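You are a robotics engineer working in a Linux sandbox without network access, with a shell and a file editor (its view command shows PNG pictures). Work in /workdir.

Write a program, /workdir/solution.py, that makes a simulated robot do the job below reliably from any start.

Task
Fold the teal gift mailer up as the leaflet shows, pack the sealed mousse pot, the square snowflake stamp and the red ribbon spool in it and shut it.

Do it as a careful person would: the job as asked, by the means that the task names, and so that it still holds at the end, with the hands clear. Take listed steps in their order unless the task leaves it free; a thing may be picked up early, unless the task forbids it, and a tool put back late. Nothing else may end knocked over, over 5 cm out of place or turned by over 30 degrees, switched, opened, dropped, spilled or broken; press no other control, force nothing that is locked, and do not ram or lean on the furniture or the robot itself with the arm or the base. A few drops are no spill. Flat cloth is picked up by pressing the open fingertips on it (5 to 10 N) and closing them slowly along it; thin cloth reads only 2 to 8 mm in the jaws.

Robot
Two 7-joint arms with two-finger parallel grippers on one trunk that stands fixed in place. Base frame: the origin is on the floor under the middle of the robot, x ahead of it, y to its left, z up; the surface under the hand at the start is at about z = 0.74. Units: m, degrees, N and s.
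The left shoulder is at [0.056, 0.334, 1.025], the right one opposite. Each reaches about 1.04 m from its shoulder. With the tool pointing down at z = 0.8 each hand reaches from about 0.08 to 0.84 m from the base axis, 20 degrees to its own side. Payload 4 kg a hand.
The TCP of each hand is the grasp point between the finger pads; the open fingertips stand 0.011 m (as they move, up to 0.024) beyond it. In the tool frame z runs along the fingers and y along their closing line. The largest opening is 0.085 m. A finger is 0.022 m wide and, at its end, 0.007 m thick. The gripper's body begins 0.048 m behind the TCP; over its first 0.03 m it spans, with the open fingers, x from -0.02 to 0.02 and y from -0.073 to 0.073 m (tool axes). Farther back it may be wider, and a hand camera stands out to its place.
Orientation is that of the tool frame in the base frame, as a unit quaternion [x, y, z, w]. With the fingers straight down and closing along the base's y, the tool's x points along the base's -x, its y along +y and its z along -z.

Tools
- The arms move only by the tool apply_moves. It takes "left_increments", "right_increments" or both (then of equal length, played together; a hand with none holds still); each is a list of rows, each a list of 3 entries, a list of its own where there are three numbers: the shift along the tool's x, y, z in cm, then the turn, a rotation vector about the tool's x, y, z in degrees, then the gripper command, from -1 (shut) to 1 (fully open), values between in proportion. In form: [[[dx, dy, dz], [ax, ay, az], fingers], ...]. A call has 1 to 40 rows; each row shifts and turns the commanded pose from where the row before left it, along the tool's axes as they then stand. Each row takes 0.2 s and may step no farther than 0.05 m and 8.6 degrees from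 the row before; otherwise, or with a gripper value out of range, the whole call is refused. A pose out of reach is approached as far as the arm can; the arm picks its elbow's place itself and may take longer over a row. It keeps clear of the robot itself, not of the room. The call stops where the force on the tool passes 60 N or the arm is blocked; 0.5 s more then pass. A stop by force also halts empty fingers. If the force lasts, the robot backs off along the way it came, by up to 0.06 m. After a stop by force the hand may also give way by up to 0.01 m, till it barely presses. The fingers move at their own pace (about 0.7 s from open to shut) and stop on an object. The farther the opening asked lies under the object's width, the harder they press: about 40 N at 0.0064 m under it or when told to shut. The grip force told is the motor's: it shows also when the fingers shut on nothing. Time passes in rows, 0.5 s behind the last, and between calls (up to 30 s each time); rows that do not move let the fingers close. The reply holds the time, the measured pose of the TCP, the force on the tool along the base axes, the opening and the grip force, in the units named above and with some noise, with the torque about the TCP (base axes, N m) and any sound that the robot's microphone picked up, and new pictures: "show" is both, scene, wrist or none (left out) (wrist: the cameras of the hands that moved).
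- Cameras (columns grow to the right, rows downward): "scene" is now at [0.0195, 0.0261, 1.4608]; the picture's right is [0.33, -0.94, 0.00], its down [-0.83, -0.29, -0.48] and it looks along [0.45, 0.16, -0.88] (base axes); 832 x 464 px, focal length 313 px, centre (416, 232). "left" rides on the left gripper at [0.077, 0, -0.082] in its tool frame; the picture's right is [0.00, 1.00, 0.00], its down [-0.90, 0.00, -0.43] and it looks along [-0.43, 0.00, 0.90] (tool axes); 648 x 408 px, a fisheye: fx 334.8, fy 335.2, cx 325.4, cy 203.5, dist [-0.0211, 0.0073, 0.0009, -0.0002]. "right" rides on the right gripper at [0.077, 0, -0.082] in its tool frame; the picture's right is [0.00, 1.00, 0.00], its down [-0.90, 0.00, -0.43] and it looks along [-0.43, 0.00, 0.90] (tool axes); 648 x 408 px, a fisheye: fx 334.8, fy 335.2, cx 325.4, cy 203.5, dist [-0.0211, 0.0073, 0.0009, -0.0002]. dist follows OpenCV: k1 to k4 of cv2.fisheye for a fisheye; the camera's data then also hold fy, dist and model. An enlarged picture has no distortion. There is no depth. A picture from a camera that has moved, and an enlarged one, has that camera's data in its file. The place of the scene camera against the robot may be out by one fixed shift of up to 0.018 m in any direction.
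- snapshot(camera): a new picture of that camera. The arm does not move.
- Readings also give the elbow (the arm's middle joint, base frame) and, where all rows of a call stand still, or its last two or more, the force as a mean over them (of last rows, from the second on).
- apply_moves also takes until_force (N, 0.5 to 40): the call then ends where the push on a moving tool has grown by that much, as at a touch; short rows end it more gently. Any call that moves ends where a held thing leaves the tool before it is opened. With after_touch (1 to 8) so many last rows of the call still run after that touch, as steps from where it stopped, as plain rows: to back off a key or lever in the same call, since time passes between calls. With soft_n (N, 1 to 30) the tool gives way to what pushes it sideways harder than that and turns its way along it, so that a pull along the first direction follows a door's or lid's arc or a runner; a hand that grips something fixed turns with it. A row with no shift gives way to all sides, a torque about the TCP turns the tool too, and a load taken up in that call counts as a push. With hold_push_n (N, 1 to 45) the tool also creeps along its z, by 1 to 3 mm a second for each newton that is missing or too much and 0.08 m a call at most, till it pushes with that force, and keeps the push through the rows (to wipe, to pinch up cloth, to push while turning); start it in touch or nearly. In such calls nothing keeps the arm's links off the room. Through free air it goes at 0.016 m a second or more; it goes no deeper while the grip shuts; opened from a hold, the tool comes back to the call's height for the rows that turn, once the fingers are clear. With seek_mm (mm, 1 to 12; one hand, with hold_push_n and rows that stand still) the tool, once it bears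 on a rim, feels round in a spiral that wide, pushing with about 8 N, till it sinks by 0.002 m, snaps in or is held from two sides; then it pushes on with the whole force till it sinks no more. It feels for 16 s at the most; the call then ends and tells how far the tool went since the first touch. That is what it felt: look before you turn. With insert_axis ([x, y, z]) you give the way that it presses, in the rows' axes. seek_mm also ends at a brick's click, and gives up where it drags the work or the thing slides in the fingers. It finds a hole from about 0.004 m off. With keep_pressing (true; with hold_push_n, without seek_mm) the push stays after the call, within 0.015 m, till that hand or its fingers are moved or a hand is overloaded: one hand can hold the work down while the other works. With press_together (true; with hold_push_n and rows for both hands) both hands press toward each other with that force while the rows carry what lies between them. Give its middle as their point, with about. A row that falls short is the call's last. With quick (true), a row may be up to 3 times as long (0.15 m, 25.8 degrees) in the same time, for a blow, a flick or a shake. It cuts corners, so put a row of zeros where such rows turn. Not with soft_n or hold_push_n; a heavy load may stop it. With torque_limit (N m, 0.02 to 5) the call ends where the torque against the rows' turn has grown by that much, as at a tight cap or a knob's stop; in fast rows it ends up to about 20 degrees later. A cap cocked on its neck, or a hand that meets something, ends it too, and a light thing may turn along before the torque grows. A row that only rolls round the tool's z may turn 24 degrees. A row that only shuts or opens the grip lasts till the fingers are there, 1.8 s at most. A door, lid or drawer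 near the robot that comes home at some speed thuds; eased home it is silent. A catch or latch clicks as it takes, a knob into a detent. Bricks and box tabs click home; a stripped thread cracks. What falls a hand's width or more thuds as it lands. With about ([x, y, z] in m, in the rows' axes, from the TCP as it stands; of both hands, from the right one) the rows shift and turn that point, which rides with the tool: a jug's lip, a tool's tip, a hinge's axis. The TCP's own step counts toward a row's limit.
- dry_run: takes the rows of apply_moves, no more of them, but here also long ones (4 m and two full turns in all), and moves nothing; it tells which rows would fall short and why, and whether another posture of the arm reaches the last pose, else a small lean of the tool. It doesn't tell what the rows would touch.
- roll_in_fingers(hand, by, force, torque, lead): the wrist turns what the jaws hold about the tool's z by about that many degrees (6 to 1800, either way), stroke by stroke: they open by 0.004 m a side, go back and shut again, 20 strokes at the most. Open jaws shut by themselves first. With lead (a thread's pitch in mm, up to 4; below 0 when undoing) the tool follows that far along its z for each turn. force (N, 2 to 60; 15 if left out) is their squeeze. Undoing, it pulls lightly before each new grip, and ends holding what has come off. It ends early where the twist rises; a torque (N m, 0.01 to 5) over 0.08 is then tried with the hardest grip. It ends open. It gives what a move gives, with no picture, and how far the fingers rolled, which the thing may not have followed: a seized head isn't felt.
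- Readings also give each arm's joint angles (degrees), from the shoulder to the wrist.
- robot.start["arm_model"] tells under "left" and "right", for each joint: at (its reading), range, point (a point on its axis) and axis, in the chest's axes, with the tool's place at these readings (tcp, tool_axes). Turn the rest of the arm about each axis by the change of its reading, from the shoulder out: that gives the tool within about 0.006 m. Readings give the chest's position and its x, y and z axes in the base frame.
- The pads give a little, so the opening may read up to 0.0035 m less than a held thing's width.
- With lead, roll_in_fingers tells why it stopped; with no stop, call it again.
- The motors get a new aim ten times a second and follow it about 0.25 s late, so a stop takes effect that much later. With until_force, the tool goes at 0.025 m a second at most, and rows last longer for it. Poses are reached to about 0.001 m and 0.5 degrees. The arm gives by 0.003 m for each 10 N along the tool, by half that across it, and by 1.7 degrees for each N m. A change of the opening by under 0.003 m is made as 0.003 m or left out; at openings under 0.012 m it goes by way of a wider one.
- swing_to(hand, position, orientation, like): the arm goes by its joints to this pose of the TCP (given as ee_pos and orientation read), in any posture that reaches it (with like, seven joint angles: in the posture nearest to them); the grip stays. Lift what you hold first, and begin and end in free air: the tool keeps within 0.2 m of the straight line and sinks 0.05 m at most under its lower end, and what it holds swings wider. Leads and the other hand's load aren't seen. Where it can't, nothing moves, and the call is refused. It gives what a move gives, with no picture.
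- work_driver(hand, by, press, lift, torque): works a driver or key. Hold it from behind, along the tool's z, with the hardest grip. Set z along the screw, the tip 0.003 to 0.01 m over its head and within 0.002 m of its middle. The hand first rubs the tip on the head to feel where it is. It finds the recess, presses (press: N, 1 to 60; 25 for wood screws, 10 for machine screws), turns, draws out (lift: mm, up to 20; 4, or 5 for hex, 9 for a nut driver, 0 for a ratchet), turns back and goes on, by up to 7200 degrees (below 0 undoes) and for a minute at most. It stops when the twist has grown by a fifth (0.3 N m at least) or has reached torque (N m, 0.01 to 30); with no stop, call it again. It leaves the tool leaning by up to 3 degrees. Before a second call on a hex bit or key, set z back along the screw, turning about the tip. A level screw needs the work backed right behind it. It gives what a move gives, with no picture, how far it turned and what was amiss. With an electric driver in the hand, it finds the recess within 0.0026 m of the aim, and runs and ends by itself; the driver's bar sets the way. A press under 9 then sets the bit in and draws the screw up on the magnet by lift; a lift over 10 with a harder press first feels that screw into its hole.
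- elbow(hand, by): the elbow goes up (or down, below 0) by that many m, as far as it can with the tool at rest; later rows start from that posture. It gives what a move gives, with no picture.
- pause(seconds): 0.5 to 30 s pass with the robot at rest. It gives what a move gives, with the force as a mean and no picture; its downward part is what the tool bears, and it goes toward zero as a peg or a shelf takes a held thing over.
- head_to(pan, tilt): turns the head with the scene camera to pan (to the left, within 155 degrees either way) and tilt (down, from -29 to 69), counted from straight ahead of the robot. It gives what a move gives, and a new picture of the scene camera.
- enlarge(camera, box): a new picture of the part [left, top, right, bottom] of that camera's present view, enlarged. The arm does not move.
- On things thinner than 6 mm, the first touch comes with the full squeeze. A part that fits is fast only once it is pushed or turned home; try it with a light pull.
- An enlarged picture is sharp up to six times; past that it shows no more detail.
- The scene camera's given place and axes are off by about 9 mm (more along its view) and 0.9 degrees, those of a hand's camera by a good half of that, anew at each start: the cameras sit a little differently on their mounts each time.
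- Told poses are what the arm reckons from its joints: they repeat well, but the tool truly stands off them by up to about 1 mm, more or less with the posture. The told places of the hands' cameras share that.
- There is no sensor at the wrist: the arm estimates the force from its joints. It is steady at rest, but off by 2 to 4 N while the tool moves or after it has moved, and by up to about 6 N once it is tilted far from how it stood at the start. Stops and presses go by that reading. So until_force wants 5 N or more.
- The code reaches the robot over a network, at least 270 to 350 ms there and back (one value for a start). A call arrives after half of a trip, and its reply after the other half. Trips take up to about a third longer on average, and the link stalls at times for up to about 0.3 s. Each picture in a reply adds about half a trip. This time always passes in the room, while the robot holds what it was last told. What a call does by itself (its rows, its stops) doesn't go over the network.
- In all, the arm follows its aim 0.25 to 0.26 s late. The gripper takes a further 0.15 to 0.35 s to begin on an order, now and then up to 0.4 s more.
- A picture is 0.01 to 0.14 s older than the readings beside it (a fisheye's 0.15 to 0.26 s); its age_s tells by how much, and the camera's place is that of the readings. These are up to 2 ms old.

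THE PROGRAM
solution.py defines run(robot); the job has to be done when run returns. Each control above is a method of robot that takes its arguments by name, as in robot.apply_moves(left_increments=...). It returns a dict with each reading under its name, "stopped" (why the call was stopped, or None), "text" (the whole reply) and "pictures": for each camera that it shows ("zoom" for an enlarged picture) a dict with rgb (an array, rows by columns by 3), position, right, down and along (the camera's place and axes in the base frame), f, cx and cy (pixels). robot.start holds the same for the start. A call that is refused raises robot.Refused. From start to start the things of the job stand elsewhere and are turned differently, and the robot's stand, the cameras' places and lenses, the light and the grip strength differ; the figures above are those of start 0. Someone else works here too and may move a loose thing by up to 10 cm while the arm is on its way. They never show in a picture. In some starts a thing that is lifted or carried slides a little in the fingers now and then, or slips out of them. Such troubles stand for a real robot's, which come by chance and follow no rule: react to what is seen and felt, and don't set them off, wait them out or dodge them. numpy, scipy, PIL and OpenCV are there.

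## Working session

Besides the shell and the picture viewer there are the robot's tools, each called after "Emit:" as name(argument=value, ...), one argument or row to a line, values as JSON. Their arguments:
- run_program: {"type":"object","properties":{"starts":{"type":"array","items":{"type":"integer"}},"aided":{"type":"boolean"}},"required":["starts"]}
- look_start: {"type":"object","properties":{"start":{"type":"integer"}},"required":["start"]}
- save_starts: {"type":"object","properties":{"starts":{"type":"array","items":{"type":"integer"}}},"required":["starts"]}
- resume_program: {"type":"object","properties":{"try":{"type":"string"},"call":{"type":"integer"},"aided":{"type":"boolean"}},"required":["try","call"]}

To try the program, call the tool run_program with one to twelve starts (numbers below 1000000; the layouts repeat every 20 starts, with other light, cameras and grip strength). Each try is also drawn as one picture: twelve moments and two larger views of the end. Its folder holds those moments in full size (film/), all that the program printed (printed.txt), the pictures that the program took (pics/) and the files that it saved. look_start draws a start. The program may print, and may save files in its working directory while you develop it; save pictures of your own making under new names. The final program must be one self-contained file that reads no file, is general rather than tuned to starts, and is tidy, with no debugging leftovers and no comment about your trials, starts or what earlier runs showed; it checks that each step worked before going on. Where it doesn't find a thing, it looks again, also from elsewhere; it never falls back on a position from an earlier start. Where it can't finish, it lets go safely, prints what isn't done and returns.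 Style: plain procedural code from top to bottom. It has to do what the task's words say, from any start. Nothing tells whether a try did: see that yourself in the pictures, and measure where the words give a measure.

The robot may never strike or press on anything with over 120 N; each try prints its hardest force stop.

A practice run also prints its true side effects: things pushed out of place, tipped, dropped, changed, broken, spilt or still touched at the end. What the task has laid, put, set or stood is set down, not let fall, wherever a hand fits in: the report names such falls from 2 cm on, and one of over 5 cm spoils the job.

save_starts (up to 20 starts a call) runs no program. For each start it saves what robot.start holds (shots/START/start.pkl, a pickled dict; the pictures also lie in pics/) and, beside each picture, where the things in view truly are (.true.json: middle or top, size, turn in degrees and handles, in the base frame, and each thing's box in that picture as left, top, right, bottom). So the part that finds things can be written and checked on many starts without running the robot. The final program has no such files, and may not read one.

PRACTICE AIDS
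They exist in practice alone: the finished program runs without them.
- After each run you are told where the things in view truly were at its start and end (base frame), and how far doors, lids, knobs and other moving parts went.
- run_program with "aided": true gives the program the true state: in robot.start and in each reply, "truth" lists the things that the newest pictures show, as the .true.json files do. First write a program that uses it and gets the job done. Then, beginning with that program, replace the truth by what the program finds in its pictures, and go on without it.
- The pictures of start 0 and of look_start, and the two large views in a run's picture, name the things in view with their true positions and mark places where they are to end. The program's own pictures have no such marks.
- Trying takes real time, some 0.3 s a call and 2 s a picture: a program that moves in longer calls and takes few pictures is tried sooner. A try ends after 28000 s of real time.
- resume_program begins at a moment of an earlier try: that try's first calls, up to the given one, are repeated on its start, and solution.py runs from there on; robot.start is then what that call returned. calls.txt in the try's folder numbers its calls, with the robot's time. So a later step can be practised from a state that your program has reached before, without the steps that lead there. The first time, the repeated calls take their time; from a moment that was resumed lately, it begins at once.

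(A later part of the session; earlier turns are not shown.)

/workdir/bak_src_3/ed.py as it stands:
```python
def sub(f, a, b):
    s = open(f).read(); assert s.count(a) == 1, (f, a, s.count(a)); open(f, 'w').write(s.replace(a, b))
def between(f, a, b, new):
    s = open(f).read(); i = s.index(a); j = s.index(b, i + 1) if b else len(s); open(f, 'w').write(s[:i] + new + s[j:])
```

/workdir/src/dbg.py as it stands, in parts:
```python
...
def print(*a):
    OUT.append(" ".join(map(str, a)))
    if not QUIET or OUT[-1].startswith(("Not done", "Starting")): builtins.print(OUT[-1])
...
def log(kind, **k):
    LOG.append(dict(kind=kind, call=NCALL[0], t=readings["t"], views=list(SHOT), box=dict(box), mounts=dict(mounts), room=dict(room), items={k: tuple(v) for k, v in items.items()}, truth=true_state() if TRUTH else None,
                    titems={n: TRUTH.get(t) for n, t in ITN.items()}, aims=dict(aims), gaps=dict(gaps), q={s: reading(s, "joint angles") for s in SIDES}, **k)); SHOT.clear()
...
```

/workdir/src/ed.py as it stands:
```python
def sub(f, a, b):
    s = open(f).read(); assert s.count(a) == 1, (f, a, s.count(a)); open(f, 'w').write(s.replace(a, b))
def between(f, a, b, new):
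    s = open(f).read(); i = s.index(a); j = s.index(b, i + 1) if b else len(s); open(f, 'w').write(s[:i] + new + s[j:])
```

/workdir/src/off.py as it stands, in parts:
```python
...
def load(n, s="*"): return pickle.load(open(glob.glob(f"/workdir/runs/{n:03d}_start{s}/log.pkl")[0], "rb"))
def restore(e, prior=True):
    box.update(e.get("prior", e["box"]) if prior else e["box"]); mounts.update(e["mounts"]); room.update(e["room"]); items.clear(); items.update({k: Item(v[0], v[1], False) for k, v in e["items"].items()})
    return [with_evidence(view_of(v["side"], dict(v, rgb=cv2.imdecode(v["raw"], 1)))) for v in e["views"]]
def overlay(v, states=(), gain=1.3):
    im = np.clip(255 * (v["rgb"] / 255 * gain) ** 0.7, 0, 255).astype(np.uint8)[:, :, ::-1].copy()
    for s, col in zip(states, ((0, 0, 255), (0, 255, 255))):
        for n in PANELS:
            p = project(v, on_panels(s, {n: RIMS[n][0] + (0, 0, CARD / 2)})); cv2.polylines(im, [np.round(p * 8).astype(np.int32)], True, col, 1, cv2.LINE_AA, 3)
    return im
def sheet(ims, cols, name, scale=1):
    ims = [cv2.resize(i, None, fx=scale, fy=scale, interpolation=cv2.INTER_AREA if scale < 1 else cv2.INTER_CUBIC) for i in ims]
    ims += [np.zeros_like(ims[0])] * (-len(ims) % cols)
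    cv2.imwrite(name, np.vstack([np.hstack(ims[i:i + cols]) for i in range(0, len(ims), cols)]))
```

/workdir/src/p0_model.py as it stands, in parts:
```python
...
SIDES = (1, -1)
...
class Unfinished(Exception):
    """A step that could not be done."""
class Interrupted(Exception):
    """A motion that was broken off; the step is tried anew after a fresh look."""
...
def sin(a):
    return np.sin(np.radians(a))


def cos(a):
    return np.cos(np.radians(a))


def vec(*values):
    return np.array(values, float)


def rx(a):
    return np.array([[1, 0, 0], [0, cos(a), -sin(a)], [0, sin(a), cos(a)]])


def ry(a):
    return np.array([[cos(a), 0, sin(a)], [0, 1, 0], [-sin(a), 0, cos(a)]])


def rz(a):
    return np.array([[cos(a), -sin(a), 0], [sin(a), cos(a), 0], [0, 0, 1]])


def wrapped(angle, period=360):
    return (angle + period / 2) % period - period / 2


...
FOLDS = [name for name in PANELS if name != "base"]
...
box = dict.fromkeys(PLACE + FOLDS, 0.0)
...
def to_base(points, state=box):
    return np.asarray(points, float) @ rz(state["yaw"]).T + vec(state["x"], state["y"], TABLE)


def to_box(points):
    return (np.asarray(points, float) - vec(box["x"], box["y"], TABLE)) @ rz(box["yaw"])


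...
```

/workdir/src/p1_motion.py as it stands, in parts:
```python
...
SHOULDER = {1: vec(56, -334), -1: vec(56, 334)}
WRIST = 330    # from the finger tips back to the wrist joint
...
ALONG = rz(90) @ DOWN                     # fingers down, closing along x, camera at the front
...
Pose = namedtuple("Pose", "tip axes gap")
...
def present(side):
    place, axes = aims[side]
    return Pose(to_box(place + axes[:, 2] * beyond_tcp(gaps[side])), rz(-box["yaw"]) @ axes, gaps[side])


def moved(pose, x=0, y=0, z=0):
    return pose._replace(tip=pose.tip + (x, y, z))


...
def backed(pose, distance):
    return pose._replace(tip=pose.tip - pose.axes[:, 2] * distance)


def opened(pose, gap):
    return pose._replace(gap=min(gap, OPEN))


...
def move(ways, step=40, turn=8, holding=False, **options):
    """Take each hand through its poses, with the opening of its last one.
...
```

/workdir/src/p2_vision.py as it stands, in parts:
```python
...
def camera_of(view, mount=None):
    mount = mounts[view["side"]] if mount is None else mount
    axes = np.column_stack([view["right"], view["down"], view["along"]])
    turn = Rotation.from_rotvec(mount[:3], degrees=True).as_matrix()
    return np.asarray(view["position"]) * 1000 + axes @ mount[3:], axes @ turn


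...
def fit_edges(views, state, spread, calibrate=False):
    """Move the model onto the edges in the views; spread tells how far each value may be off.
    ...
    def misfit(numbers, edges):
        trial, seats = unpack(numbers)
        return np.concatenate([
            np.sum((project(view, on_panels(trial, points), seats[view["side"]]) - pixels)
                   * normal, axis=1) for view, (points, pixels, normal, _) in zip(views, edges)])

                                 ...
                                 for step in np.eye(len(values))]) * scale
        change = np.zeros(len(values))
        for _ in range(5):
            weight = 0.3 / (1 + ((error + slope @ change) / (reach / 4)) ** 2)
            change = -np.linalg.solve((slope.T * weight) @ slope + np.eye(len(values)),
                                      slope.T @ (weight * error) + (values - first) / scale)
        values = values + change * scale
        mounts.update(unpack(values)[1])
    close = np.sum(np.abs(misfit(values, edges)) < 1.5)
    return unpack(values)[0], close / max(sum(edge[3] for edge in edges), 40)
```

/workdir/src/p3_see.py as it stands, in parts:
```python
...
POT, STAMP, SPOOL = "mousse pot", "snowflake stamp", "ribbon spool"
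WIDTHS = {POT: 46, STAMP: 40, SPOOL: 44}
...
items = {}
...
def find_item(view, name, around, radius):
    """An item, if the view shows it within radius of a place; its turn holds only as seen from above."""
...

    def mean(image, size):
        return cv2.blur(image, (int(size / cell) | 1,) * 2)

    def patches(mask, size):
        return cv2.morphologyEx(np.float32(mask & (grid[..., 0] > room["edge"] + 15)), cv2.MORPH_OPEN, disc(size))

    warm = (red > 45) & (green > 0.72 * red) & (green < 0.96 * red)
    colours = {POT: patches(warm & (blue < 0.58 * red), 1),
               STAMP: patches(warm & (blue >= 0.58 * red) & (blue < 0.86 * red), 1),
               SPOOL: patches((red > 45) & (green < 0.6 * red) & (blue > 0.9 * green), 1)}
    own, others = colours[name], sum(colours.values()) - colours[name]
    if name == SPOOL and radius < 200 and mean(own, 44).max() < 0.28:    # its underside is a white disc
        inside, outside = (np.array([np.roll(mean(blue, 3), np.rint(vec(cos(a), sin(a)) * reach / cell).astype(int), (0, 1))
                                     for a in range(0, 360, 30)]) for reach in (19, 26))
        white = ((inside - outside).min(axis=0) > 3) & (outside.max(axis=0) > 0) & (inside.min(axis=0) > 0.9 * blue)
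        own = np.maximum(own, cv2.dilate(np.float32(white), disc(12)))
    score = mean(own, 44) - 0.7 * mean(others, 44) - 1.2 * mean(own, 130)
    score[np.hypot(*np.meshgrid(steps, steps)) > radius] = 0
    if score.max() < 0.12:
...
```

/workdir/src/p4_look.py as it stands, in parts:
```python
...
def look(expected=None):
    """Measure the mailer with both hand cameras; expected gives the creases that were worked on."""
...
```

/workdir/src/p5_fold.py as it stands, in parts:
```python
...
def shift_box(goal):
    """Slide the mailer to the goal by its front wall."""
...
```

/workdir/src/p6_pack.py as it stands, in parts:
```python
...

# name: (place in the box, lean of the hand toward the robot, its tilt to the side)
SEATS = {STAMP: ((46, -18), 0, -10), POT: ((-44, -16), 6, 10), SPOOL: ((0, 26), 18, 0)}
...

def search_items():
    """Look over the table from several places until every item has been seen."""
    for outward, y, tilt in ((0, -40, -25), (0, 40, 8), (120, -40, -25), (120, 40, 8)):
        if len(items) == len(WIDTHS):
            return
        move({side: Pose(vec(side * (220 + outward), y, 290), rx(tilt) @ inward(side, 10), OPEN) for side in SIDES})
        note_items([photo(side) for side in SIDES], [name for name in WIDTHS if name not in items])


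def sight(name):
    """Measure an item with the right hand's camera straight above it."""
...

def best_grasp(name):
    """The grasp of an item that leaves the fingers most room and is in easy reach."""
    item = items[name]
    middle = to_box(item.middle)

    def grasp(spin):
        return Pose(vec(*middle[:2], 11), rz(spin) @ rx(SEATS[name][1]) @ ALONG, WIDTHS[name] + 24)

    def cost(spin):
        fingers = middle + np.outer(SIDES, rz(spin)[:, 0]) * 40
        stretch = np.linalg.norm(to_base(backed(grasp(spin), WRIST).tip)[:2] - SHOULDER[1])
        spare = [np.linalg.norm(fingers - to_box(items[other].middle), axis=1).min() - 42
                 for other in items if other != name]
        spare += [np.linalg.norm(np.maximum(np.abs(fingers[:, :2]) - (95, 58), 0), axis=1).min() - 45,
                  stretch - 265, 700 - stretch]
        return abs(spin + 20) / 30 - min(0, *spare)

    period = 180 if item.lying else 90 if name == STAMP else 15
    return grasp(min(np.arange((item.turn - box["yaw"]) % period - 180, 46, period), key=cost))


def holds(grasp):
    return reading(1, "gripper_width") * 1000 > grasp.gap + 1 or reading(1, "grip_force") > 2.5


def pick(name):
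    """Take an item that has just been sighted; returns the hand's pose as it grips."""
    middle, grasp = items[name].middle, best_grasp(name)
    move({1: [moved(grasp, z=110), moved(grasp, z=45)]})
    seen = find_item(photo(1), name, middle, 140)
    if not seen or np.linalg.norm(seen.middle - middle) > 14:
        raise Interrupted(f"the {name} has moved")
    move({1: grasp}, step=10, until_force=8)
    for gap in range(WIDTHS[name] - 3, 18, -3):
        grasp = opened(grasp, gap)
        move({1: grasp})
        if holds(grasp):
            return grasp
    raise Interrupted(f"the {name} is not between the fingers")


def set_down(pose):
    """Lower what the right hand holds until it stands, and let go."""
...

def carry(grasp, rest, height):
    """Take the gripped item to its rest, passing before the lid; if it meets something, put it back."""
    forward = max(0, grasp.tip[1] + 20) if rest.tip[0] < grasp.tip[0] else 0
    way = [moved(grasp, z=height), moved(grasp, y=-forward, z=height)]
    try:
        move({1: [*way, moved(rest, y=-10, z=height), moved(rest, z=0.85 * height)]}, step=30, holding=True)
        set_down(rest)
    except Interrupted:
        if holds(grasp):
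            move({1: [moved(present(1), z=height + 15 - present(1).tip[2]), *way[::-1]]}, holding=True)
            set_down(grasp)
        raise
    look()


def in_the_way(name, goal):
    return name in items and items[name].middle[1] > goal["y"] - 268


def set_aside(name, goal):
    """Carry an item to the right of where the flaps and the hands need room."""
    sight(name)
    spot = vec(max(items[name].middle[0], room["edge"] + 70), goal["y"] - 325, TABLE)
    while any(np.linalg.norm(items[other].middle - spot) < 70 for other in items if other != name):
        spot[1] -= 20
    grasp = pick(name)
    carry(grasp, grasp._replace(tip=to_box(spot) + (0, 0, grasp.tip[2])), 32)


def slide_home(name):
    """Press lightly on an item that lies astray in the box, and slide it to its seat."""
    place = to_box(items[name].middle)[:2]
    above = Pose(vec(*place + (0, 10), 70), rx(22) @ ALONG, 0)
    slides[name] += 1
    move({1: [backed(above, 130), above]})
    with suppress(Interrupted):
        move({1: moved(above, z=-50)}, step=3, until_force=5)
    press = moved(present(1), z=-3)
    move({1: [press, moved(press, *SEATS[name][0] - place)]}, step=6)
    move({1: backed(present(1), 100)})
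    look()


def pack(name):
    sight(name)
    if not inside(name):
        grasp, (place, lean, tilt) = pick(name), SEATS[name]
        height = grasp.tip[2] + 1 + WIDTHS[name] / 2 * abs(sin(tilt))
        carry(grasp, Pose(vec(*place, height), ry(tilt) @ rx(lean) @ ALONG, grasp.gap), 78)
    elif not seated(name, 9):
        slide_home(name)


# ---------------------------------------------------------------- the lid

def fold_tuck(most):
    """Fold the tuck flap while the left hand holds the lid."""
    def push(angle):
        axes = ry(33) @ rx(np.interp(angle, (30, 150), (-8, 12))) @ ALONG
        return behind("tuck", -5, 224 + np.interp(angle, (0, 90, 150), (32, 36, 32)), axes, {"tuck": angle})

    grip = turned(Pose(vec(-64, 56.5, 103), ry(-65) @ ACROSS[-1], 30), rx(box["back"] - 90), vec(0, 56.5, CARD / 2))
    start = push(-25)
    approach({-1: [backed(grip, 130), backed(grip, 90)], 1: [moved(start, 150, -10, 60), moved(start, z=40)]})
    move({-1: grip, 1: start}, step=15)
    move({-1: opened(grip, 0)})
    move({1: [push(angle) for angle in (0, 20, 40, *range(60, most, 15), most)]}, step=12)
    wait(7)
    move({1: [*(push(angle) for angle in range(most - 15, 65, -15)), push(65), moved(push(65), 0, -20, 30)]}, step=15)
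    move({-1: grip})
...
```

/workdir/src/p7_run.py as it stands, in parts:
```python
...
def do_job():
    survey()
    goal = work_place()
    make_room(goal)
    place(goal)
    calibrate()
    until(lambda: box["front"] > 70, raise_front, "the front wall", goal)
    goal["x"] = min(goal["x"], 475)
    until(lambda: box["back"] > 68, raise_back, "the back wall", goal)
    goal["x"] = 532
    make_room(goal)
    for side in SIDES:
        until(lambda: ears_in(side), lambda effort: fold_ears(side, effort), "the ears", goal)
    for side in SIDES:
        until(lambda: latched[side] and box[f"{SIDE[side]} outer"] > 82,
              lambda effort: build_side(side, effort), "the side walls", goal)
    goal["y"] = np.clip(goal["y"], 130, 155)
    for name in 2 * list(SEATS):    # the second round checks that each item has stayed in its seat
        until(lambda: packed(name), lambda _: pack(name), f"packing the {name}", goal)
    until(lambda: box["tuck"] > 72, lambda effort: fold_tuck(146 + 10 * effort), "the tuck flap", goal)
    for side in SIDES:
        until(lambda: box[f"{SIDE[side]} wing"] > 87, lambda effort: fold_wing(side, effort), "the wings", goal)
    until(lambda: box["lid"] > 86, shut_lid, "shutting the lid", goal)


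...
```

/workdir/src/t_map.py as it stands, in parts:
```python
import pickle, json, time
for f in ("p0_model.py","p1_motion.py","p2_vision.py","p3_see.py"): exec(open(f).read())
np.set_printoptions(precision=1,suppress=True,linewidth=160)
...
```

View /tmp/m.png

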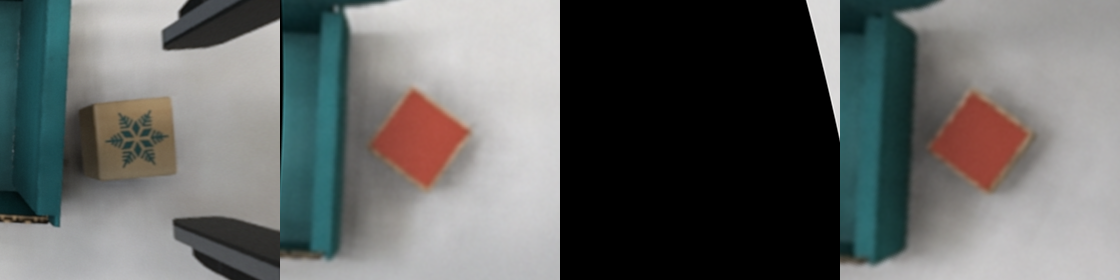

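```bash
cd /workdir/src; cat > /tmp/e4.py <<'EOF'
from ed import *
sub('p3_see.py', '''    colours = {POT: patches(warm & (blue < 0.58 * red), 1),
               STAMP: patches(warm & (blue >= 0.58 * red) & (blue < 0.86 * red), 1),
               SPOOL: patches((red > 45) & (green < 0.6 * red) & (blue > 0.9 * green), 1)}
''', '''    deep = (red > 45) & (green < 0.6 * red)
    wood, rubber = warm & (blue >= 0.58 * red) & (blue < 0.86 * red), deep & (blue < 0.9 * green)
    colours = {POT: patches(warm & (blue < 0.58 * red), 1), STAMP: patches(wood | rubber, 1),
               SPOOL: patches(deep & ~rubber, 1)}
''')
between('p6_pack.py', '# name: (place in the box', 'def search_items', '''SEATS = {STAMP: (46, -18), POT: (-44, -16), SPOOL: (0, 26)}

settled = set()    # the items that the hand has set down in their seats
corrections = dict.fromkeys(SEATS, 0)


def place_of(name):
    return to_box(items[name].middle)[:2]


def beyond_walls(places):
    """How far places lie outside the box, along x and y."""
    return places - np.clip(places, (-95, -58), (95, 58))


def inside(name):
    return name in items and not beyond_walls(place_of(name)).any()


def seated(name, within):
    return np.linalg.norm(place_of(name) - SEATS[name]) < within


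def packed(name):
    """An item that can't be brought to its seat may stay where it lies in the box."""
    return inside(name) and (name in settled and seated(name, 13) or corrections[name] >= 4)


''')
between('p6_pack.py', 'def best_grasp(', 'def holds(', '''def off_lid(y):
    """The lean toward the robot that keeps the hand clear of the open lid."""
    return rx(max(0, 0.39 * (y + 20)))


def in_box(name, x, y, gap, spin=0):
    """The hand around an item that stands in the box, leaning away from the side wall."""
    tilt = np.clip(-x / 4.5, -14, 14)
    return Pose(vec(x, y, 14 + WIDTHS[name] / 2 * abs(sin(tilt))), ry(tilt) @ off_lid(y) @ rz(spin) @ ALONG, gap)


def best_grasp(name):
    """The grasp of an item that leaves the fingers most room and is in easy reach."""
    item, place = items[name], place_of(name)
    turn, square = item.turn - box["yaw"], item.lying or name == STAMP
    if inside(name):
        return in_box(name, *place, WIDTHS[name] + 13, square * wrapped(turn, 90))

    def grasp(spin):
        return Pose(vec(*place, 11), rz(spin) @ off_lid(SEATS[name][1]) @ ALONG, WIDTHS[name] + 24)

    def cost(spin):
        fingers = place + np.outer(SIDES, (cos(spin), sin(spin))) * 40
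        stretch = np.linalg.norm(to_base(backed(grasp(spin), WRIST).tip)[:2] - SHOULDER[1])
        spare = [np.linalg.norm(fingers - place_of(other), axis=1).min() - 42 for other in items if other != name]
        spare += [np.linalg.norm(beyond_walls(fingers), axis=1).min() - 45, stretch - 265, 700 - stretch]
        return abs(spin + 20) / 30 - min(0, *spare)

    period = 180 if item.lying else 90 if square else 15
    return grasp(min(np.arange(turn % period - 180, 46, period), key=cost))


''')
between('p6_pack.py', 'def carry(', 'def in_the_way', '''def carry(grasp, way, rest):
    """Take the gripped item along a way to its rest; if it meets something, put it back."""
    try:
        move({1: way}, step=30, holding=True)
        set_down(rest)
    except Interrupted:
        if holds(grasp):
            move({1: way[::-1]}, step=30, holding=True)
            set_down(grasp)
        raise


''')
sub('p6_pack.py', '''    carry(grasp, grasp._replace(tip=to_box(spot) + (0, 0, grasp.tip[2])), 32)
''', '''    rest = grasp._replace(tip=to_box(spot) + (0, 0, grasp.tip[2]))
    carry(grasp, [moved(grasp, z=35), moved(rest, z=35)], rest)
    look()
''')
between('p6_pack.py', 'def slide_home(', '# ---------------------------------------------------------------- the lid', '''def slide_home(name):
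    """Press lightly on an item that lies astray in the box, and slide it to its seat."""
    place = place_of(name)
    above = Pose(vec(*place + (0, 10), 70), rx(22) @ ALONG, 0)
    move({1: [backed(above, 130), above]})
    with suppress(Interrupted):
        move({1: moved(above, z=-50)}, step=3, until_force=5)
    press = moved(present(1), z=-3)
    move({1: [press, moved(press, *SEATS[name] - place)]}, step=6)
    move({1: backed(present(1), 100)})


def seat(name):
    """Take an item from the table, or from where it fell in the box, and set it down in its seat."""
    fallen, grasp = inside(name), pick(name)
    rest = moved(in_box(name, *SEATS[name], grasp.gap), z=-2)
    if fallen:
        way = [moved(grasp, z=12), moved(rest, z=14)]
    else:
        near = rest._replace(tip=vec(min(grasp.tip[0], 160), np.clip(grasp.tip[1], -125, -20), rest.tip[2]))
        way = [moved(grasp, z=35), moved(near, z=35), moved(near, z=75), moved(rest, y=-10, z=75), moved(rest, z=62)]
    settled.discard(name)
    carry(grasp, way, rest)
    settled.add(name)


def pack(name):
    sight(name)
    gap = beyond_walls(place_of(name))
    if 0 < np.linalg.norm(gap) < 80:    # the hand needs room between the item and the box
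        x, y, _ = to_base((*gap * (1 - 95 / np.linalg.norm(gap)), 0))
        shift_box(dict(box, x=x, y=y))
        sight(name)
    if packed(name):
        return
    corrections[name] += int(inside(name))
    if corrections[name] % 2 and inside(name) and not seated(name, 10) and name != STAMP:    # rubber won't slide
        slide_home(name)
    else:
        seat(name)
    look()


''')
sub('p7_run.py', 'f"packing the {name}", goal)', 'f"packing the {name}", goal, tries=6)')
EOF
PYTHONPATH=.:$PYTHONPATH python3 /tmp/e4.py
cat > /tmp/v.py <<'EOF'
from off import *
import os
bad = 0; n = 0; worst = {}
for f in sorted(glob.glob("/workdir/runs/05[1378]_start*/log.pkl")):
    for e in pickle.load(open(f, "rb")):
        if e["kind"] != "item" or not e["titems"][e["name"]] or not e["views"]: continue
        v = restore(e)[-1]; t = e["titems"][e["name"]]; c = np.array(t["centre"]) * 1000
        r = find_item(v, e["name"], e["around"], 140); n += 1
        err = r and np.linalg.norm((r.middle - c)[:2])
        if r is None or err > 4 or r.lying != (60 < t["tilt"] < 120): print(f[14:25], e["call"], e["name"][:5], r and (r.middle - c)[:2], r and r.lying, t["tilt"], to_box(c)[:2], "close" * int(camera_of(v)[0][2] < 930))
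print(n)
EOF
PYTHONPATH=.:$PYTHONPATH python3 /tmp/v.py 2>&1 | tail -n 50
```

```text
051_start15 251 ribbo [-2.9  0.1] True 0 [289.1 -45.6] close
051_start18 263 mouss [0.3 0.8] True 0 [ 387.4 -109. ] close
051_start18 276 mouss [ 6. -1.] False 0 [ 387.7 -109.5] close
051_start18 289 mouss [5.5 0.2] False 0 [ 387.8 -108.3] close
051_start18 302 mouss [ 5.4 -0.5] False 0 [ 386.6 -107.5] close
051_start18 315 mouss [ 5.7 -1. ] False 0 [ 386.4 -107.5] close
051_start18 328 mouss [0.7 1.5] True 0 [ 386.4 -107.9] close
051_start18 341 mouss [1.1 0.9] True 0 [ 386.5 -107.9] close
051_start2/ 280 mouss [ 5.4 -2.1] False 0 [ 234.8 -193.9] close
051_start2/ 312 ribbo [-3.7 -0.2] True 0 [250.9 -37.4] close
051_start4/ 97 snowf [-227.8  461.7] True 0 [347.8  80.1] 
051_start4/ 99 snowf [-228.2  493.5] True 0 [347.8  80.1] 
051_start4/ 101 snowf [-228.3  527.1] True 0 [347.8  80.1] 
051_start4/ 103 snowf [-228.5  560.3] True 0 [347.8  80.1] 
051_start8/ 12 ribbo [-2.4  2. ] True 0 [317.1 204.9] close
051_start8/ 260 mouss [ 7. -1.] False 0 [ 227.3 -176.8] close
051_start8/ 292 ribbo [-3.2  1.1] True 0 [267.9  36.7] close
053_start11 24 mouss [ 1.  -5.7] True 86 [370. -74.] 
053_start11 26 mouss [ 0.2 -4.9] True 86 [370. -74.] 
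053_start11 37 mouss [-6.1 -2.6] True 179 [370. -73.] 
053_start11 55 ribbo [ 1.3 -5. ] True 0 [370. 170.] 
053_start11 57 ribbo [ 0.3 -3.8] True 0 [370. 170.] 
053_start11 69 ribbo None None 0 [370. 170.] 
053_start11 71 ribbo [1.6 7.1] False 0 [370. 170.] 
057_start11 290 mouss [ 4.2 -2.3] False 0 [ 369.2 -105.8] close
057_start11 313 ribbo [-4.7 -0.1] True 0 [363.5 138.9] close
057_start11 335 ribbo None None 0 [51.6 80.9] 
057_start11 351 ribbo [-132.1  -34.8] False 0 [ 57.8 154. ] close
058_start1/ 234 mouss [ 5.7 -2.1] False 0 [ 300.9 -109.3] close
058_start1/ 247 ribbo [-4.2 -0.7] True 0 [289.9  65.3] close
058_start10 235 mouss [ 3.  12.7] True 0 [ 421.6 -201.7] close
058_start10 243 mouss [-1.4 -3.8] False 0 [ 421.6 -201.8] 
058_start10 260 ribbo [-3.   1.9] True 0 [340.1  -9.1] close
058_start18 243 mouss [1.2 1.4] True 0 [ 389.7 -101.4] close
058_start18 256 ribbo [-3.9  2.4] True 0 [403.9  90.7] close
058_start3/ 268 snowf None None 180 [133.5  -0.2] 
058_start3/ 278 snowf None None 180 [133.5  -0.2] 
058_start3/ 283 snowf None None 180 [133.5  -0.2] 
058_start4/ 263 mouss [-1.5  2.3] True 0 [422.1 -97.1] close
058_start4/ 273 mouss [ 4.5 -1.2] False 0 [423.4 -98.1] close
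058_start4/ 286 ribbo [-4.9  0.2] True 0 [318.  111.7] close
058_start5/ 247 mouss [5.8 0.6] False 0 [291.4 -53. ] close
058_start5/ 260 ribbo [-4.3  2.3] True 0 [293.8 140.7] close
058_start6/ 233 mouss [-0.3  1.3] True 0 [ 323.4 -176. ] close
058_start6/ 246 ribbo [-4.4  1.6] True 0 [342.2  21.7] close
058_start9/ 233 mouss [ 5.5 -1.1] False 0 [266.4 -54.1] close
058_start9/ 246 mouss [ 4.9 -1.2] False 0 [263.4 -52.2] close
058_start9/ 259 mouss [ 5.2 -1. ] False 0 [263.4 -52.4] close
058_start9/ 273 ribbo [-5.2  2.1] True 0 [293.3 138. ] close
130
```

```bash
cd /workdir/src; grep -B3 "has moved" ../runs/058_start10/out.txt ../runs/058_start4/out.txt -h | cut -c1-120; cat > /tmp/ex.py <<'EOF'
DROPS = {STAMP: [(25, -5, 25)], POT: [(-15, -24, 0)], SPOOL: [(124, -20, 0), (12, 27, 0)]}
_carry = carry
def carry(grasp, way, rest):
    name = inspect.stack()[1].frame.f_locals["name"]
    if DROPS[name] and len(way) > 2:
        x, y, a = DROPS[name].pop(0); at = grasp._replace(tip=vec(x, y, 89), axes=rx(16) @ rz(a) @ ALONG)
        move({1: [*way[:3], at, moved(at, z=-15)]}, step=30, holding=True); move({1: opened(moved(at, z=-15), at.gap + 10)}); raise Interrupted("dev drop")
    _carry(grasp, way, rest)
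def fold_tuck(most): raise Unfinished("test")
_find_item2 = find_item
def find_item(view, name, around, radius):
    global QUIET
    QUIET = True; r = _find_item2(view, name, around, radius); QUIET = False; return r
EOF
EXTRA=/tmp/ex.py python3 rs.py 58 3 235
```

```text
   mouss [ 0.2 -0.8]   (array([ 353.4, -183.5,   12. ]), 0)
   mouss [ 3.  12.7]  LYING (array([ 421.6, -201.7,   13. ]), 0)
   packed mouss [ 354.2 -183.3] (array([ 421.6, -201.7,   13. ]), 0)
Starting anew on packing the mousse pot: the mousse pot has moved
--
   mouss [-0.8 -1.2]   (array([342.9, -87.6,  12. ]), 0)
   mouss [-1.5  2.3]  LYING (array([422.1, -97.1,  13. ]), 0)
   packed mouss [344.2 -88.4] (array([422.1, -97.1,  13. ]), 0)
Starting anew on packing the mousse pot: the mousse pot has moved
built 541.06 135.43
```

Emit:
resume_program(
  try="058_start3",
  call=235,
  aided=true,
)

```text
start 3: the program ran to its end; ended at 858 s after 178 calls; force stops 0; side effects: sampler spool was dropped, not set down; red ribbon spool was let fall 6 cm into its place; picture: runs/059_start3/film.png
truly, at the start (base frame, m): teal gift mailer middle [0.549, 0.065, 0.741], turned 54.0 degrees; sealed mousse pot middle [0.375, -0.148, 0.752], turned -101.0 degrees; teal gift mailer inside top [0.546, 0.068, 0.743], turned 54.0 degrees; square snowflake stamp middle [0.524, -0.18, 0.752], turned -70.0 degrees; red ribbon spool middle [0.617, -0.166, 0.751], turned -97.0 degrees; teal gift mailer back wall middle [0.48, 0.116, 0.741], turned to -0.0 degrees (shut 90.0, open 0.0); teal gift mailer lid middle [0.412, 0.165, 0.741], turned to -0.0 degrees (shut 90.0, open 0.0); teal gift mailer left back ear middle [0.414, 0.022, 0.741], turned to 0.0 degrees (shut 90.0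, open 0.0); teal gift mailer left lid wing middle [0.351, 0.082, 0.741], turned to 0.0 degrees (shut 90.0, open 0.0); teal gift mailer right back ear middle [0.549, 0.208, 0.741], turned to 0.0 degrees (shut 90.0, open 0.0); teal gift mailer right lid wing middle [0.472, 0.249, 0.741], turned to 0.0 degrees (shut 90.0, open 0.0); teal gift mailer tuck flap middle [0.347, 0.212, 0.741], turned to -0.0 degrees (shut 90.0, open 0.0); teal gift mailer left inner wall middle [0.44, -0.086, 0.741], turned to 0.0 degrees (shut 90.0, open 0.0); teal gift mailer left outer wall middle [0.478, -0.034, 0.741], turned to -0.0 degrees (shut 90.0, open 0.0); teal gift mailer left front ear middle [0.55, -0.077, 0.741], turned to -0.0 degrees (shut 90.0, open 0.0); teal gift mailer left wall top middle [0.459, -0.06, 0.741], turned to 0.0 degrees (shut 90.0, open 0.0)
truly, at the end (base frame, m): teal gift mailer middle [0.648, 0.233, 0.741], turned -67.0 degrees; sealed mousse pot middle [0.614, 0.265, 0.756], turned -56.0 degrees; teal gift mailer inside top [0.652, 0.235, 0.743], turned -67.0 degrees; square snowflake stamp middle [0.657, 0.182, 0.755], turned -63.0 degrees; red ribbon spool middle [0.678, 0.231, 0.754], turned -43.0 degrees; teal gift mailer tuck flap middle [0.605, 0.215, 0.887], turned to 1.1 degrees (shut 90.0, open 0.0); teal gift mailer left lid wing middle [0.623, 0.334, 0.839], turned to -11.7 degrees (shut 90.0, open 0.0); teal gift mailer lid middle [0.661, 0.239, 0.835], turned to 49.2 degrees (shut 90.0, open 0.0); teal gift mailer left wall top middle [0.613, 0.316, 0.8], turned to 89.8 degrees (shut 90.0, open 0.0); teal gift mailer left inner wall middle [0.614, 0.313, 0.771], turned to 89.5 degrees (shut 90.0, open 0.0); teal gift mailer left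 outer wall middle [0.612, 0.319, 0.771], turned to 89.5 degrees (shut 90.0, open 0.0); teal gift mailer right lid wing middle [0.703, 0.145, 0.839], turned to -11.3 degrees (shut 90.0, open 0.0); teal gift mailer front wall middle [0.597, 0.211, 0.77], turned to 90.7 degrees (shut 90.0, open 0.0); teal gift mailer back wall middle [0.7, 0.255, 0.771], turned to 90.5 degrees (shut 90.0, open 0.0); teal gift mailer right wall top middle [0.684, 0.15, 0.8], turned to 90.5 degrees (shut 90.0, open 0.0); teal gift mailer right inner wall middle [0.682, 0.154, 0.771], turned to 88.8 degrees (shut 90.0, open 0.0)
truly, parts that move: teal gift mailer back wall turns from 90 (shut) to 0 (open) degrees: -0 at the start, -0 to 91.7 on the way, 90.5 at the end; teal gift mailer lid turns from 90 (shut) to 0 (open) degrees: -0 at the start, -1.9 to 88.1 on the way, 49.2 at the end; teal gift mailer left back ear turns from 90 (shut) to 0 (open) degrees: 0 at the start, -1 to 158 on the way, 89.5 at the end; teal gift mailer left lid wing turns from 90 (shut) to 0 (open) degrees: 0 at the start, -11.7 to 10 on the way, -11.7 at the end; teal gift mailer right back ear turns from 90 (shut) to 0 (open) degrees: 0 at the start, -4.6 to 155 on the way, 89.5 at the end; teal gift mailer right lid wing turns from 90 (shut) to 0 (open) degrees: 0 at the start, -29 to 16.9 on the way, -11.3 at the end; teal gift mailer tuck flap turns from 90 (shut) to 0 (open) degrees: -0 at the start, -0 to 7.7 on the way, 1.1 at the end; teal gift mailer left inner wall turns from 90 (shut) to 0 (open) degrees: 0 at the start, 0 to 109.4 on the way, 89.5 at the end
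.3 -0.1]  
   packed snowf [181.6 -44.7] (array([182.9, -45.5,  12. ]), 180)
Starting anew on packing the snowflake stamp: stopped in row 6 (right hand): the held thing left the tool; the commanded pose is now the measured one
[264 t564] until   err[2.3 0.5 0.1]  
[276 t585] shift_box   err[7.3 18.5 -0.1]  
  !stop 284 stopped in row 7 (right hand): the force on the tool changed by as much as was asked; the 
[289 t612] pack  x=543 y=153 err[2.4 0.9 -0.1]  
   packed snowf [ 45.1 -18.9] (array([ 47. , -19.4,  18. ]), 170)
[299 t630] shift_box  x=533 y=138 yaw=-90 Ri=98 err[2.6 0.1 -0.1]  
   packed mouss [ 286.9 -158.8] (array([-13.5, -23.6,  16. ]), 0)
Starting anew on packing the mousse pot: dev drop
[313 t656] until   err[2.6 0.5 -0.3]  
  !stop 317 stopped in row 16 (right hand): the force on the tool changed by as much as was asked; the
[322 t676] pack   err[2.1 0.2 -0.3]  
   packed mouss [-38.4 -14.6] (array([-43.4, -15.3,  16. ]), 0)
[335 t699] pack   err[2.4 0.5 -0.2]  
   packed mouss [-38.3 -16. ] (array([-43.5, -16.5,  16. ]), 0)
   packed ribbo [304.   83.8] (array([126.6, -20.8,  11. ]), 0)
Starting anew on packing the ribbon spool: dev drop
[349 t726] until   err[2.7 0.7 -0.1]  
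[361 t750] shift_box  x=537 y=201 err[2.3 0.3 -0.2]  
   packed ribbo [188.7 -23.9] (array([10.5, 22.4, 14. ]), 0)
Starting anew on packing the ribbon spool: dev drop
[375 t777] until   err[2.3 0.2 -0.2]  
[385 t796] shift_box FAILED x=533 y=139 err[-1.3 1.1 0.9]  
[385 t796] shift_box FAILED  err[-1.3 1.1 0.9]  
[388 t803] shift_box  Rfe=90 err[0.7 0.4 0.1] lid+5 
  !stop 392 stopped in row 16 (right hand): the force on the tool changed by as much as was asked; the
[397 t822] pack  y=142 err[2.7 0.3 -0.0]  
   packed ribbo [ 5.1 24.7] (array([10.4, 23.4, 14. ]), 0)
   packed ribbo [ 9.4 23.9] (array([-80.1, 131.2,  15. ]), 0)
Starting anew on packing the ribbon spool: the ribbon spool has moved
[407 t840] until FAILED x=648 y=233 yaw=-67 Rw=-11 Lw=-12 Lt=90 lid=49 Li=90 Lfe=90 F=91 B=90 err[-111.3 -90.4 -23.7] Rw+16 Lw+13 Lt-8 lid-46 Li+9 
[407 t840] until FAILED  err[-111.3 -90.4 -23.7] Rw+16 Lw+13 Lt-8 lid-46 Li+9 
[410 t849] until FAILED  err[-111.3 -90.4 -23.7] Rw+16 Lw+13 Lt-8 lid-46 Li+9 
[410 t849] until FAILED  err[-111.3 -90.4 -23.7] Rw+16 Lw+13 Lt-8 lid-46 Li+9 
[413 t857] until FAILED  err[-111.3 -90.4 -23.7] Rw+16 Lw+13 Lt-8 lid-46 Li+9 
[413 t857] until FAILED  err[-111.3 -90.4 -23.7] Rw+16 Lw+13 Lt-8 lid-46 Li+9 
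Not done: the mailer is lost from sight
```

```bash
cd /workdir/runs/059_start3; head -14 out.txt | cut -c1-150; awk '($2>=266 && $2<=286) || ($2>=389 && $2<=405)' trace.txt | cut -c1-175; tail -n 14 out.txt | head -6 | cut -c1-120
```

```text
[238 t514] calibrate  x=539 y=135 yaw=-93 Rw=4 Lt=80 Rt=82 Rbe=90 Lo=90 Lbe=90 Ro=90 Li=99 err[2.3 0.2 0.0]  
   snowf [0.7 0.9]   (array([315.7,  -1.5,  12. ]), 0)
   snowf [-1.2 -0.1] 1  (array([315.7,  -1.5,  12. ]), 0)
  !stop 245 stopped in row 13 (right hand): the held thing left the tool; the commanded pose is now th
   packed snowf [314.7  -0.8] (array([182.7, -46.1,  12. ]), 180)
Starting anew on packing the snowflake stamp: stopped in row 13 (right hand): the held thing left the tool; the commanded pose is now the measured one
[251 t540] until   err[2.3 0.3 -0.1]  
   snowf [1.  1.3]   (array([182.9, -45.5,  12. ]), 180)
   snowf [-1.5  0. ] 1  (array([182.9, -45.5,  12. ]), 180)
   packed snowf [181.6 -44.7] (array([182.9, -45.5,  12. ]), 180)
Starting anew on packing the snowflake stamp: stopped in row 6 (right hand): the held thing left the tool; the commanded pose is now the measured one
[264 t564] until   err[2.3 0.5 0.1]  
   snowf [ 1.1 12. ] -10  (array([183. , -45.9,  12. ]), 180)
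[276 t585] shift_box   err[7.3 18.5 -0.1]  
approach 267 r[ 56.2 -57.1 69.4] F[ 1 2 -0] w29.5/0 | 
shift_box 269 r[ 40.2 -55.1 28.4] F[ 1 -0 2] w29.5/0 | 
shift_box 270 r[ 40.4 -55.1 28.2] F[-0 0 3] w2.9/26 | 
shift_box 271 r[ 22.2 -55.7 28.1] F[3 1 2] w2.9/26 | 
shift_box 272 r[ 40.2 -55 27.9] F[1 0 0] w29.9/0 | 
shift_box 273 r[211.1 -40.6 129.9] F[ 1 1 -1] w29.9/0 | 
look 274 r[174.1 48.7 269.3] F[ 0 -0 1] w85.3/0 l[-176.7 31.4 269.6] F[-1 2 0] w85.3/0 | 
sight 277 r[251.8 -48.4 120.5] F[2 0 1] w85.3/0 | 
pick 279 r[188.8 -48.9 56.3] F[ 1 1 -0] w64.4/0 | 
pick 281 r[189.7 -48.3 10.8] F[ 1 -0 1] w64.4/0 | 
pick 282 r[189.1 -48.4 11.2] F[ 0 1 -1] w40.0/18 | x=543 y=153 sno[190. -50. 12.]t180
carry 283 r[ 45.6 -18.6 77.2] F[ 2 2 -0] w40.0/18 | sno[ 47. -20. 78.]t170
set_down 284 STOP stopped in row 7 (right hand): the force on the tool changed by as muc r[ 45.9 -18.1 17.4] F[ 1 -0 3] w40.0/17 | sno[ 47. -20. 18.]t170
set_down 285 r[ 46.1 -18.4 16.9] F[-0 -0 1] w47.9/0 | 
set_down 286 r[ 46 -27.4 117.3] F[ 2 3 -1] w47.9/0 | 
sight 389 r[ 67.6 27.3 290.8] F[1 3 3] w85.3/0 | 
slide_home 391 r[10.7 35.8 69.5] F[ 1 1 -0] w0.0/22 | 
slide_home 392 STOP stopped in row 16 (right hand): the force on the tool changed by as mu r[10.4 36.1 30 ] F[2 0 2] w0.0/22 | 
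slide_home 393 r[ 1.3 37.4 29.8] F[ 4 -1 4] w0.0/21 | y=142 mou[-47. -15. 16.]t0 sno[41. -9. 15.]t180 rib[ 7. 26. 14.]t0
slide_home 394 r[ 0.9 -2 119.9] F[1 1 1] w0.0/22 | 
look 395 r[175.1 41.7 268.8] F[ 2 1 -0] w85.3/0 l[-176.3 36.3 270.9] F[-2 2 2] w85.3/0 | 
sight 398 r[ 67.3 24.5 290.5] F[ 2 -0 1] w85.3/0 | 
pick 400 r[ 8.9 23.7 60 ] F[4 0 4] w56.9/0 | x=636 y=217 yaw=-60 Rw=-26 T=8 Lt=90 Rt=90 lid=84 Ri=89 mou[-104. 62. 15.]t0 sno[-28. 114. 15.]t180 rib[-78. 129. 15.]t0
withdraw 402 r[ 9.2 24.4 59.9] F[3 1 3] w77.0/0 | x=648 y=233 yaw=-67 Rw=-29 lid=88 mou[-123. 76. 16.]t0 sno[-41. 120. 15.]t180 rib[-89. 140. 14.]t0
withdraw 403 r[ 7.7 3.3 125.9] F[1 1 1] w76.3/0 | Rw=-11 Lw=-12 T=1 lid=49
withdraw 404 r[ 7.6 3.6 186.3] F[-0 2 -1] w76.3/0 | 
look 405 r[176.3 43.3 269.3] F[ 0 -0 1] w85.3/0 l[-175.6 37.3 270.2] F[-2 2 1] w85.3/0 | Li=90
  !stop 392 stopped in row 16 (right hand): the force on the tool changed by as much as was asked; the
[397 t822] pack  y=142 err[2.7 0.3 -0.0]  
   packed ribbo [ 5.1 24.7] (array([10.4, 23.4, 14. ]), 0)
   ribbo [0.5 0.9]   (array([10.4, 23.4, 14. ]), 0)
   ribbo None   (array([-80.1, 131.2,  15. ]), 0)
   packed ribbo [ 9.4 23.9] (array([-80.1, 131.2,  15. ]), 0)
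```

```bash
cd /workdir/src; python3 - <<'EOF'
from ed import *
sub('p6_pack.py', '''    move({1: [moved(grasp, z=110), moved(grasp, z=45)]})
''', '''    move({1: [backed(grasp, 240) if inside(name) else moved(grasp, z=110), moved(grasp, z=45)]})
''')
sub('p6_pack.py', 'backed(above, 130), above]', 'backed(above, 190), above]')
EOF
cat > /tmp/v.py <<'EOF'
from off import *
from multiprocessing import Pool
def one(f):
    out = []
    for e in pickle.load(open(f, "rb")):
        if e["kind"] != "look": continue
        views = restore(e, False)
        s, q = fit_edges(views, dict(box), {**dict.fromkeys(FOLDS, 0.01), "x": 0.01, "y": 0.01, "yaw": 0.01}); out.append((q, e["call"], e["stage"][:6]))
    return f[14:25], np.median([o[0] for o in out]).round(2), [(round(float(q), 2), c, s) for q, c, s in sorted(out)[:5]]
for r in Pool(4).map(one, sorted(glob.glob("/workdir/runs/05[89]_start*/log.pkl"))): print(*r)
L = load(59, 3); ims = []
for e in L:
    if e["kind"] == "item" and 262 < e["call"] < 268:
        v = restore(e)[-1]; ims.append(overlay(v)); print(e["call"], e["around"])
e = [e for e in L if e["call"] == 385][0]; ims += [overlay(v, [box]) for v in restore(e, False)]
sheet(ims, 3, "/tmp/m.png", 0.8)
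EOF
PYTHONPATH=.:$PYTHONPATH python3 /tmp/v.py 2>&1 | tail -n 50
```

```text
multiprocessing.pool.RemoteTraceback: 
"""
Traceback (most recent call last):
  File "/tmp/v.py", line 8, in one
    s, q = fit_edges(views, dict(box), {**dict.fromkeys(FOLDS, 0.01), "x": 0.01, "y": 0.01, "yaw": 0.01}); out.append((q, e["call"], e["stage"][:6]))
           ~~~~~~~~~^^^^^^^^^^^^^^^^^^^^^^^^^^^^^^^^^^^^^^^^^^^^^^^^^^^^^^^^^^^^^^^^^^^^^^^^^^^^^^^^^^^^^
  File "/workdir/src/p2_vision.py", line 135, in fit_edges
    error = misfit(values, edges)
  File "/workdir/src/p2_vision.py", line 129, in misfit
    return np.concatenate([
           ~~~~~~~~~~~~~~^^
ValueError: need at least one array to concatenate
"""

The above exception was the direct cause of the following exception:

Traceback (most recent call last):
  File "/tmp/v.py", line 10, in <module>
    for r in Pool(4).map(one, sorted(glob.glob("/workdir/runs/05[89]_start*/log.pkl"))): print(*r)
             ~~~~~~~~~~~^^^^^^^^^^^^^^^^^^^^^^^^^^^^^^^^^^^^^^^^^^^^^^^^^^^^^^^^^^^^^^^
ValueError: need at least one array to concatenate
```

View /tmp/m.png

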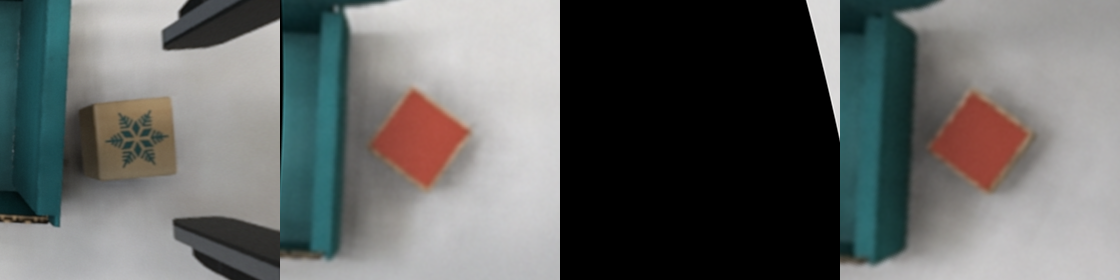

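```bash
cd /workdir/src; sed -i 's/if e\["kind"\] != "look": continue/if e["kind"] != "look" or not e["views"]: continue/' /tmp/v.py; PYTHONPATH=.:$PYTHONPATH python3 /tmp/v.py 2>&1 | tail -n 14
```

```text
058_start1/ 0.95 [(0.81, 287, 'fold_w'), (0.82, 301, 'fold_w'), (0.83, 270, 'fold_t'), (0.83, 243, 'carry'), (0.86, 256, 'carry')]
058_start10 0.92 [(0.81, 299, 'fold_w'), (0.83, 313, 'fold_w'), (0.85, 283, 'fold_t'), (0.86, 256, 'carry'), (0.87, 231, 'carry')]
058_start18 0.93 [(0.76, 279, 'fold_t'), (0.76, 296, 'fold_w'), (0.78, 310, 'fold_w'), (0.81, 239, 'carry'), (0.83, 226, 'fold_s')]
058_start3/ 0.94 [(0.51, 235, 'fold_s'), (0.73, 261, 'until'), (0.76, 248, 'until'), (0.8, 193, 'fold_s'), (0.88, 95, 'raise_')]
058_start4/ 0.95 [(0.77, 269, 'until'), (0.77, 309, 'fold_t'), (0.83, 338, 'fold_w'), (0.83, 324, 'fold_w'), (0.85, 246, 'fold_s')]
058_start5/ 0.91 [(0.75, 314, 'fold_w'), (0.79, 300, 'fold_w'), (0.8, 283, 'fold_t'), (0.84, 230, 'fold_s'), (0.84, 256, 'carry')]
058_start6/ 0.95 [(0.85, 298, 'fold_w'), (0.85, 269, 'fold_t'), (0.86, 216, 'fold_s'), (0.86, 284, 'fold_w'), (0.88, 229, 'carry')]
058_start9/ 0.83 [(0.73, 23, 'calibr'), (0.78, 296, 'fold_t'), (0.82, 242, 'until'), (0.82, 282, 'carry'), (0.82, 326, 'fold_w')]
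059_start3/ 0.74 [(0.0, 413, 'until'), (0.0, 407, 'until'), (0.01, 410, 'until'), (0.48, 385, 'shift_'), (0.71, 375, 'until')]
266 [486.7 -33.3 758. ]
```

View /tmp/m.png

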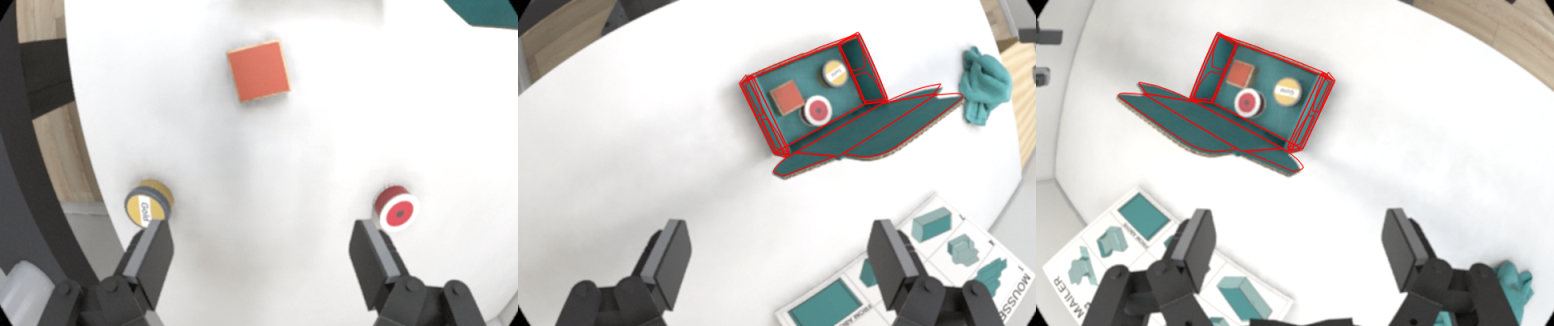

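```bash
cd /workdir/src; python3 - <<'EOF'
from ed import *
sub('p2_vision.py', 'np.abs(misfit(values, edges)) < 1.5)', 'np.abs(misfit(values, edges)) < (1.5 if calibrate else 2.5))')
EOF
python3 - <<'EOF'
s = open('/tmp/v.py').read(); s = s[:s.index('L = load(59')] + '''
e = [e for e in load(59, 3) if e["call"] == 266 and e["kind"] == "item"][0]; v = restore(e)[-1]
src = open("/workdir/src/p3_see.py").read(); src = src[src.index("def find_item"):src.index("def note_items")].replace("    hull =", "    cv2.imwrite('/tmp/m.png', np.hstack([np.clip(np.dstack([blue, green, red]), 0, 255), np.dstack([blob, own, colours[POT]]) * 255]))\\n    hull =")
exec(src); print(find_item(v, STAMP, e["around"], 140), e["titems"][STAMP]["centre"])
'''
open('/tmp/v.py', 'w').write(s)
EOF
PYTHONPATH=.:$PYTHONPATH python3 /tmp/v.py 2>&1 | tail -n 14 | cut -c1-130
```

```text
[ WARN:0@26.048] global loadsave.cpp:1063 imwrite_ Unsupported depth image for selected encoder is fallbacked to CV_8U.
058_start1/ 0.98 [(0.89, 243, 'carry'), (0.91, 256, 'carry'), (0.92, 230, 'carry'), (0.92, 217, 'fold_s'), (0.93, 270, 'fold_t')]
058_start10 0.98 [(0.89, 256, 'carry'), (0.9, 231, 'carry'), (0.91, 241, 'until'), (0.91, 218, 'fold_s'), (0.92, 269, 'carry')]
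058_start18 0.98 [(0.88, 226, 'fold_s'), (0.89, 265, 'carry'), (0.89, 252, 'carry'), (0.9, 239, 'carry'), (0.93, 279, 'fold_t')]
058_start3/ 0.99 [(0.69, 235, 'fold_s'), (0.87, 261, 'until'), (0.89, 248, 'until'), (0.91, 193, 'fold_s'), (0.97, 95, 'raise_')]
058_start4/ 0.98 [(0.91, 295, 'carry'), (0.91, 246, 'fold_s'), (0.91, 282, 'carry'), (0.92, 309, 'fold_t'), (0.92, 259, 'carry')]
058_start5/ 0.98 [(0.92, 230, 'fold_s'), (0.94, 256, 'carry'), (0.94, 243, 'carry'), (0.94, 269, 'carry'), (0.96, 189, 'fold_s')]
058_start6/ 0.98 [(0.94, 255, 'carry'), (0.94, 229, 'carry'), (0.95, 242, 'carry'), (0.95, 183, 'fold_s'), (0.95, 216, 'fold_s')]
058_start9/ 0.97 [(0.89, 282, 'carry'), (0.89, 242, 'until'), (0.89, 229, 'carry'), (0.9, 255, 'until'), (0.9, 216, 'shift_')]
059_start3/ 0.85 [(0.0, 413, 'until'), (0.01, 407, 'until'), (0.02, 410, 'until'), (0.65, 385, 'shift_'), (0.82, 375, 'until')]
Item(middle=array([487.1, -33. , 758. ]), turn=101.30993270874023, lying=False) [0.486, -0.045, 0.752]
```

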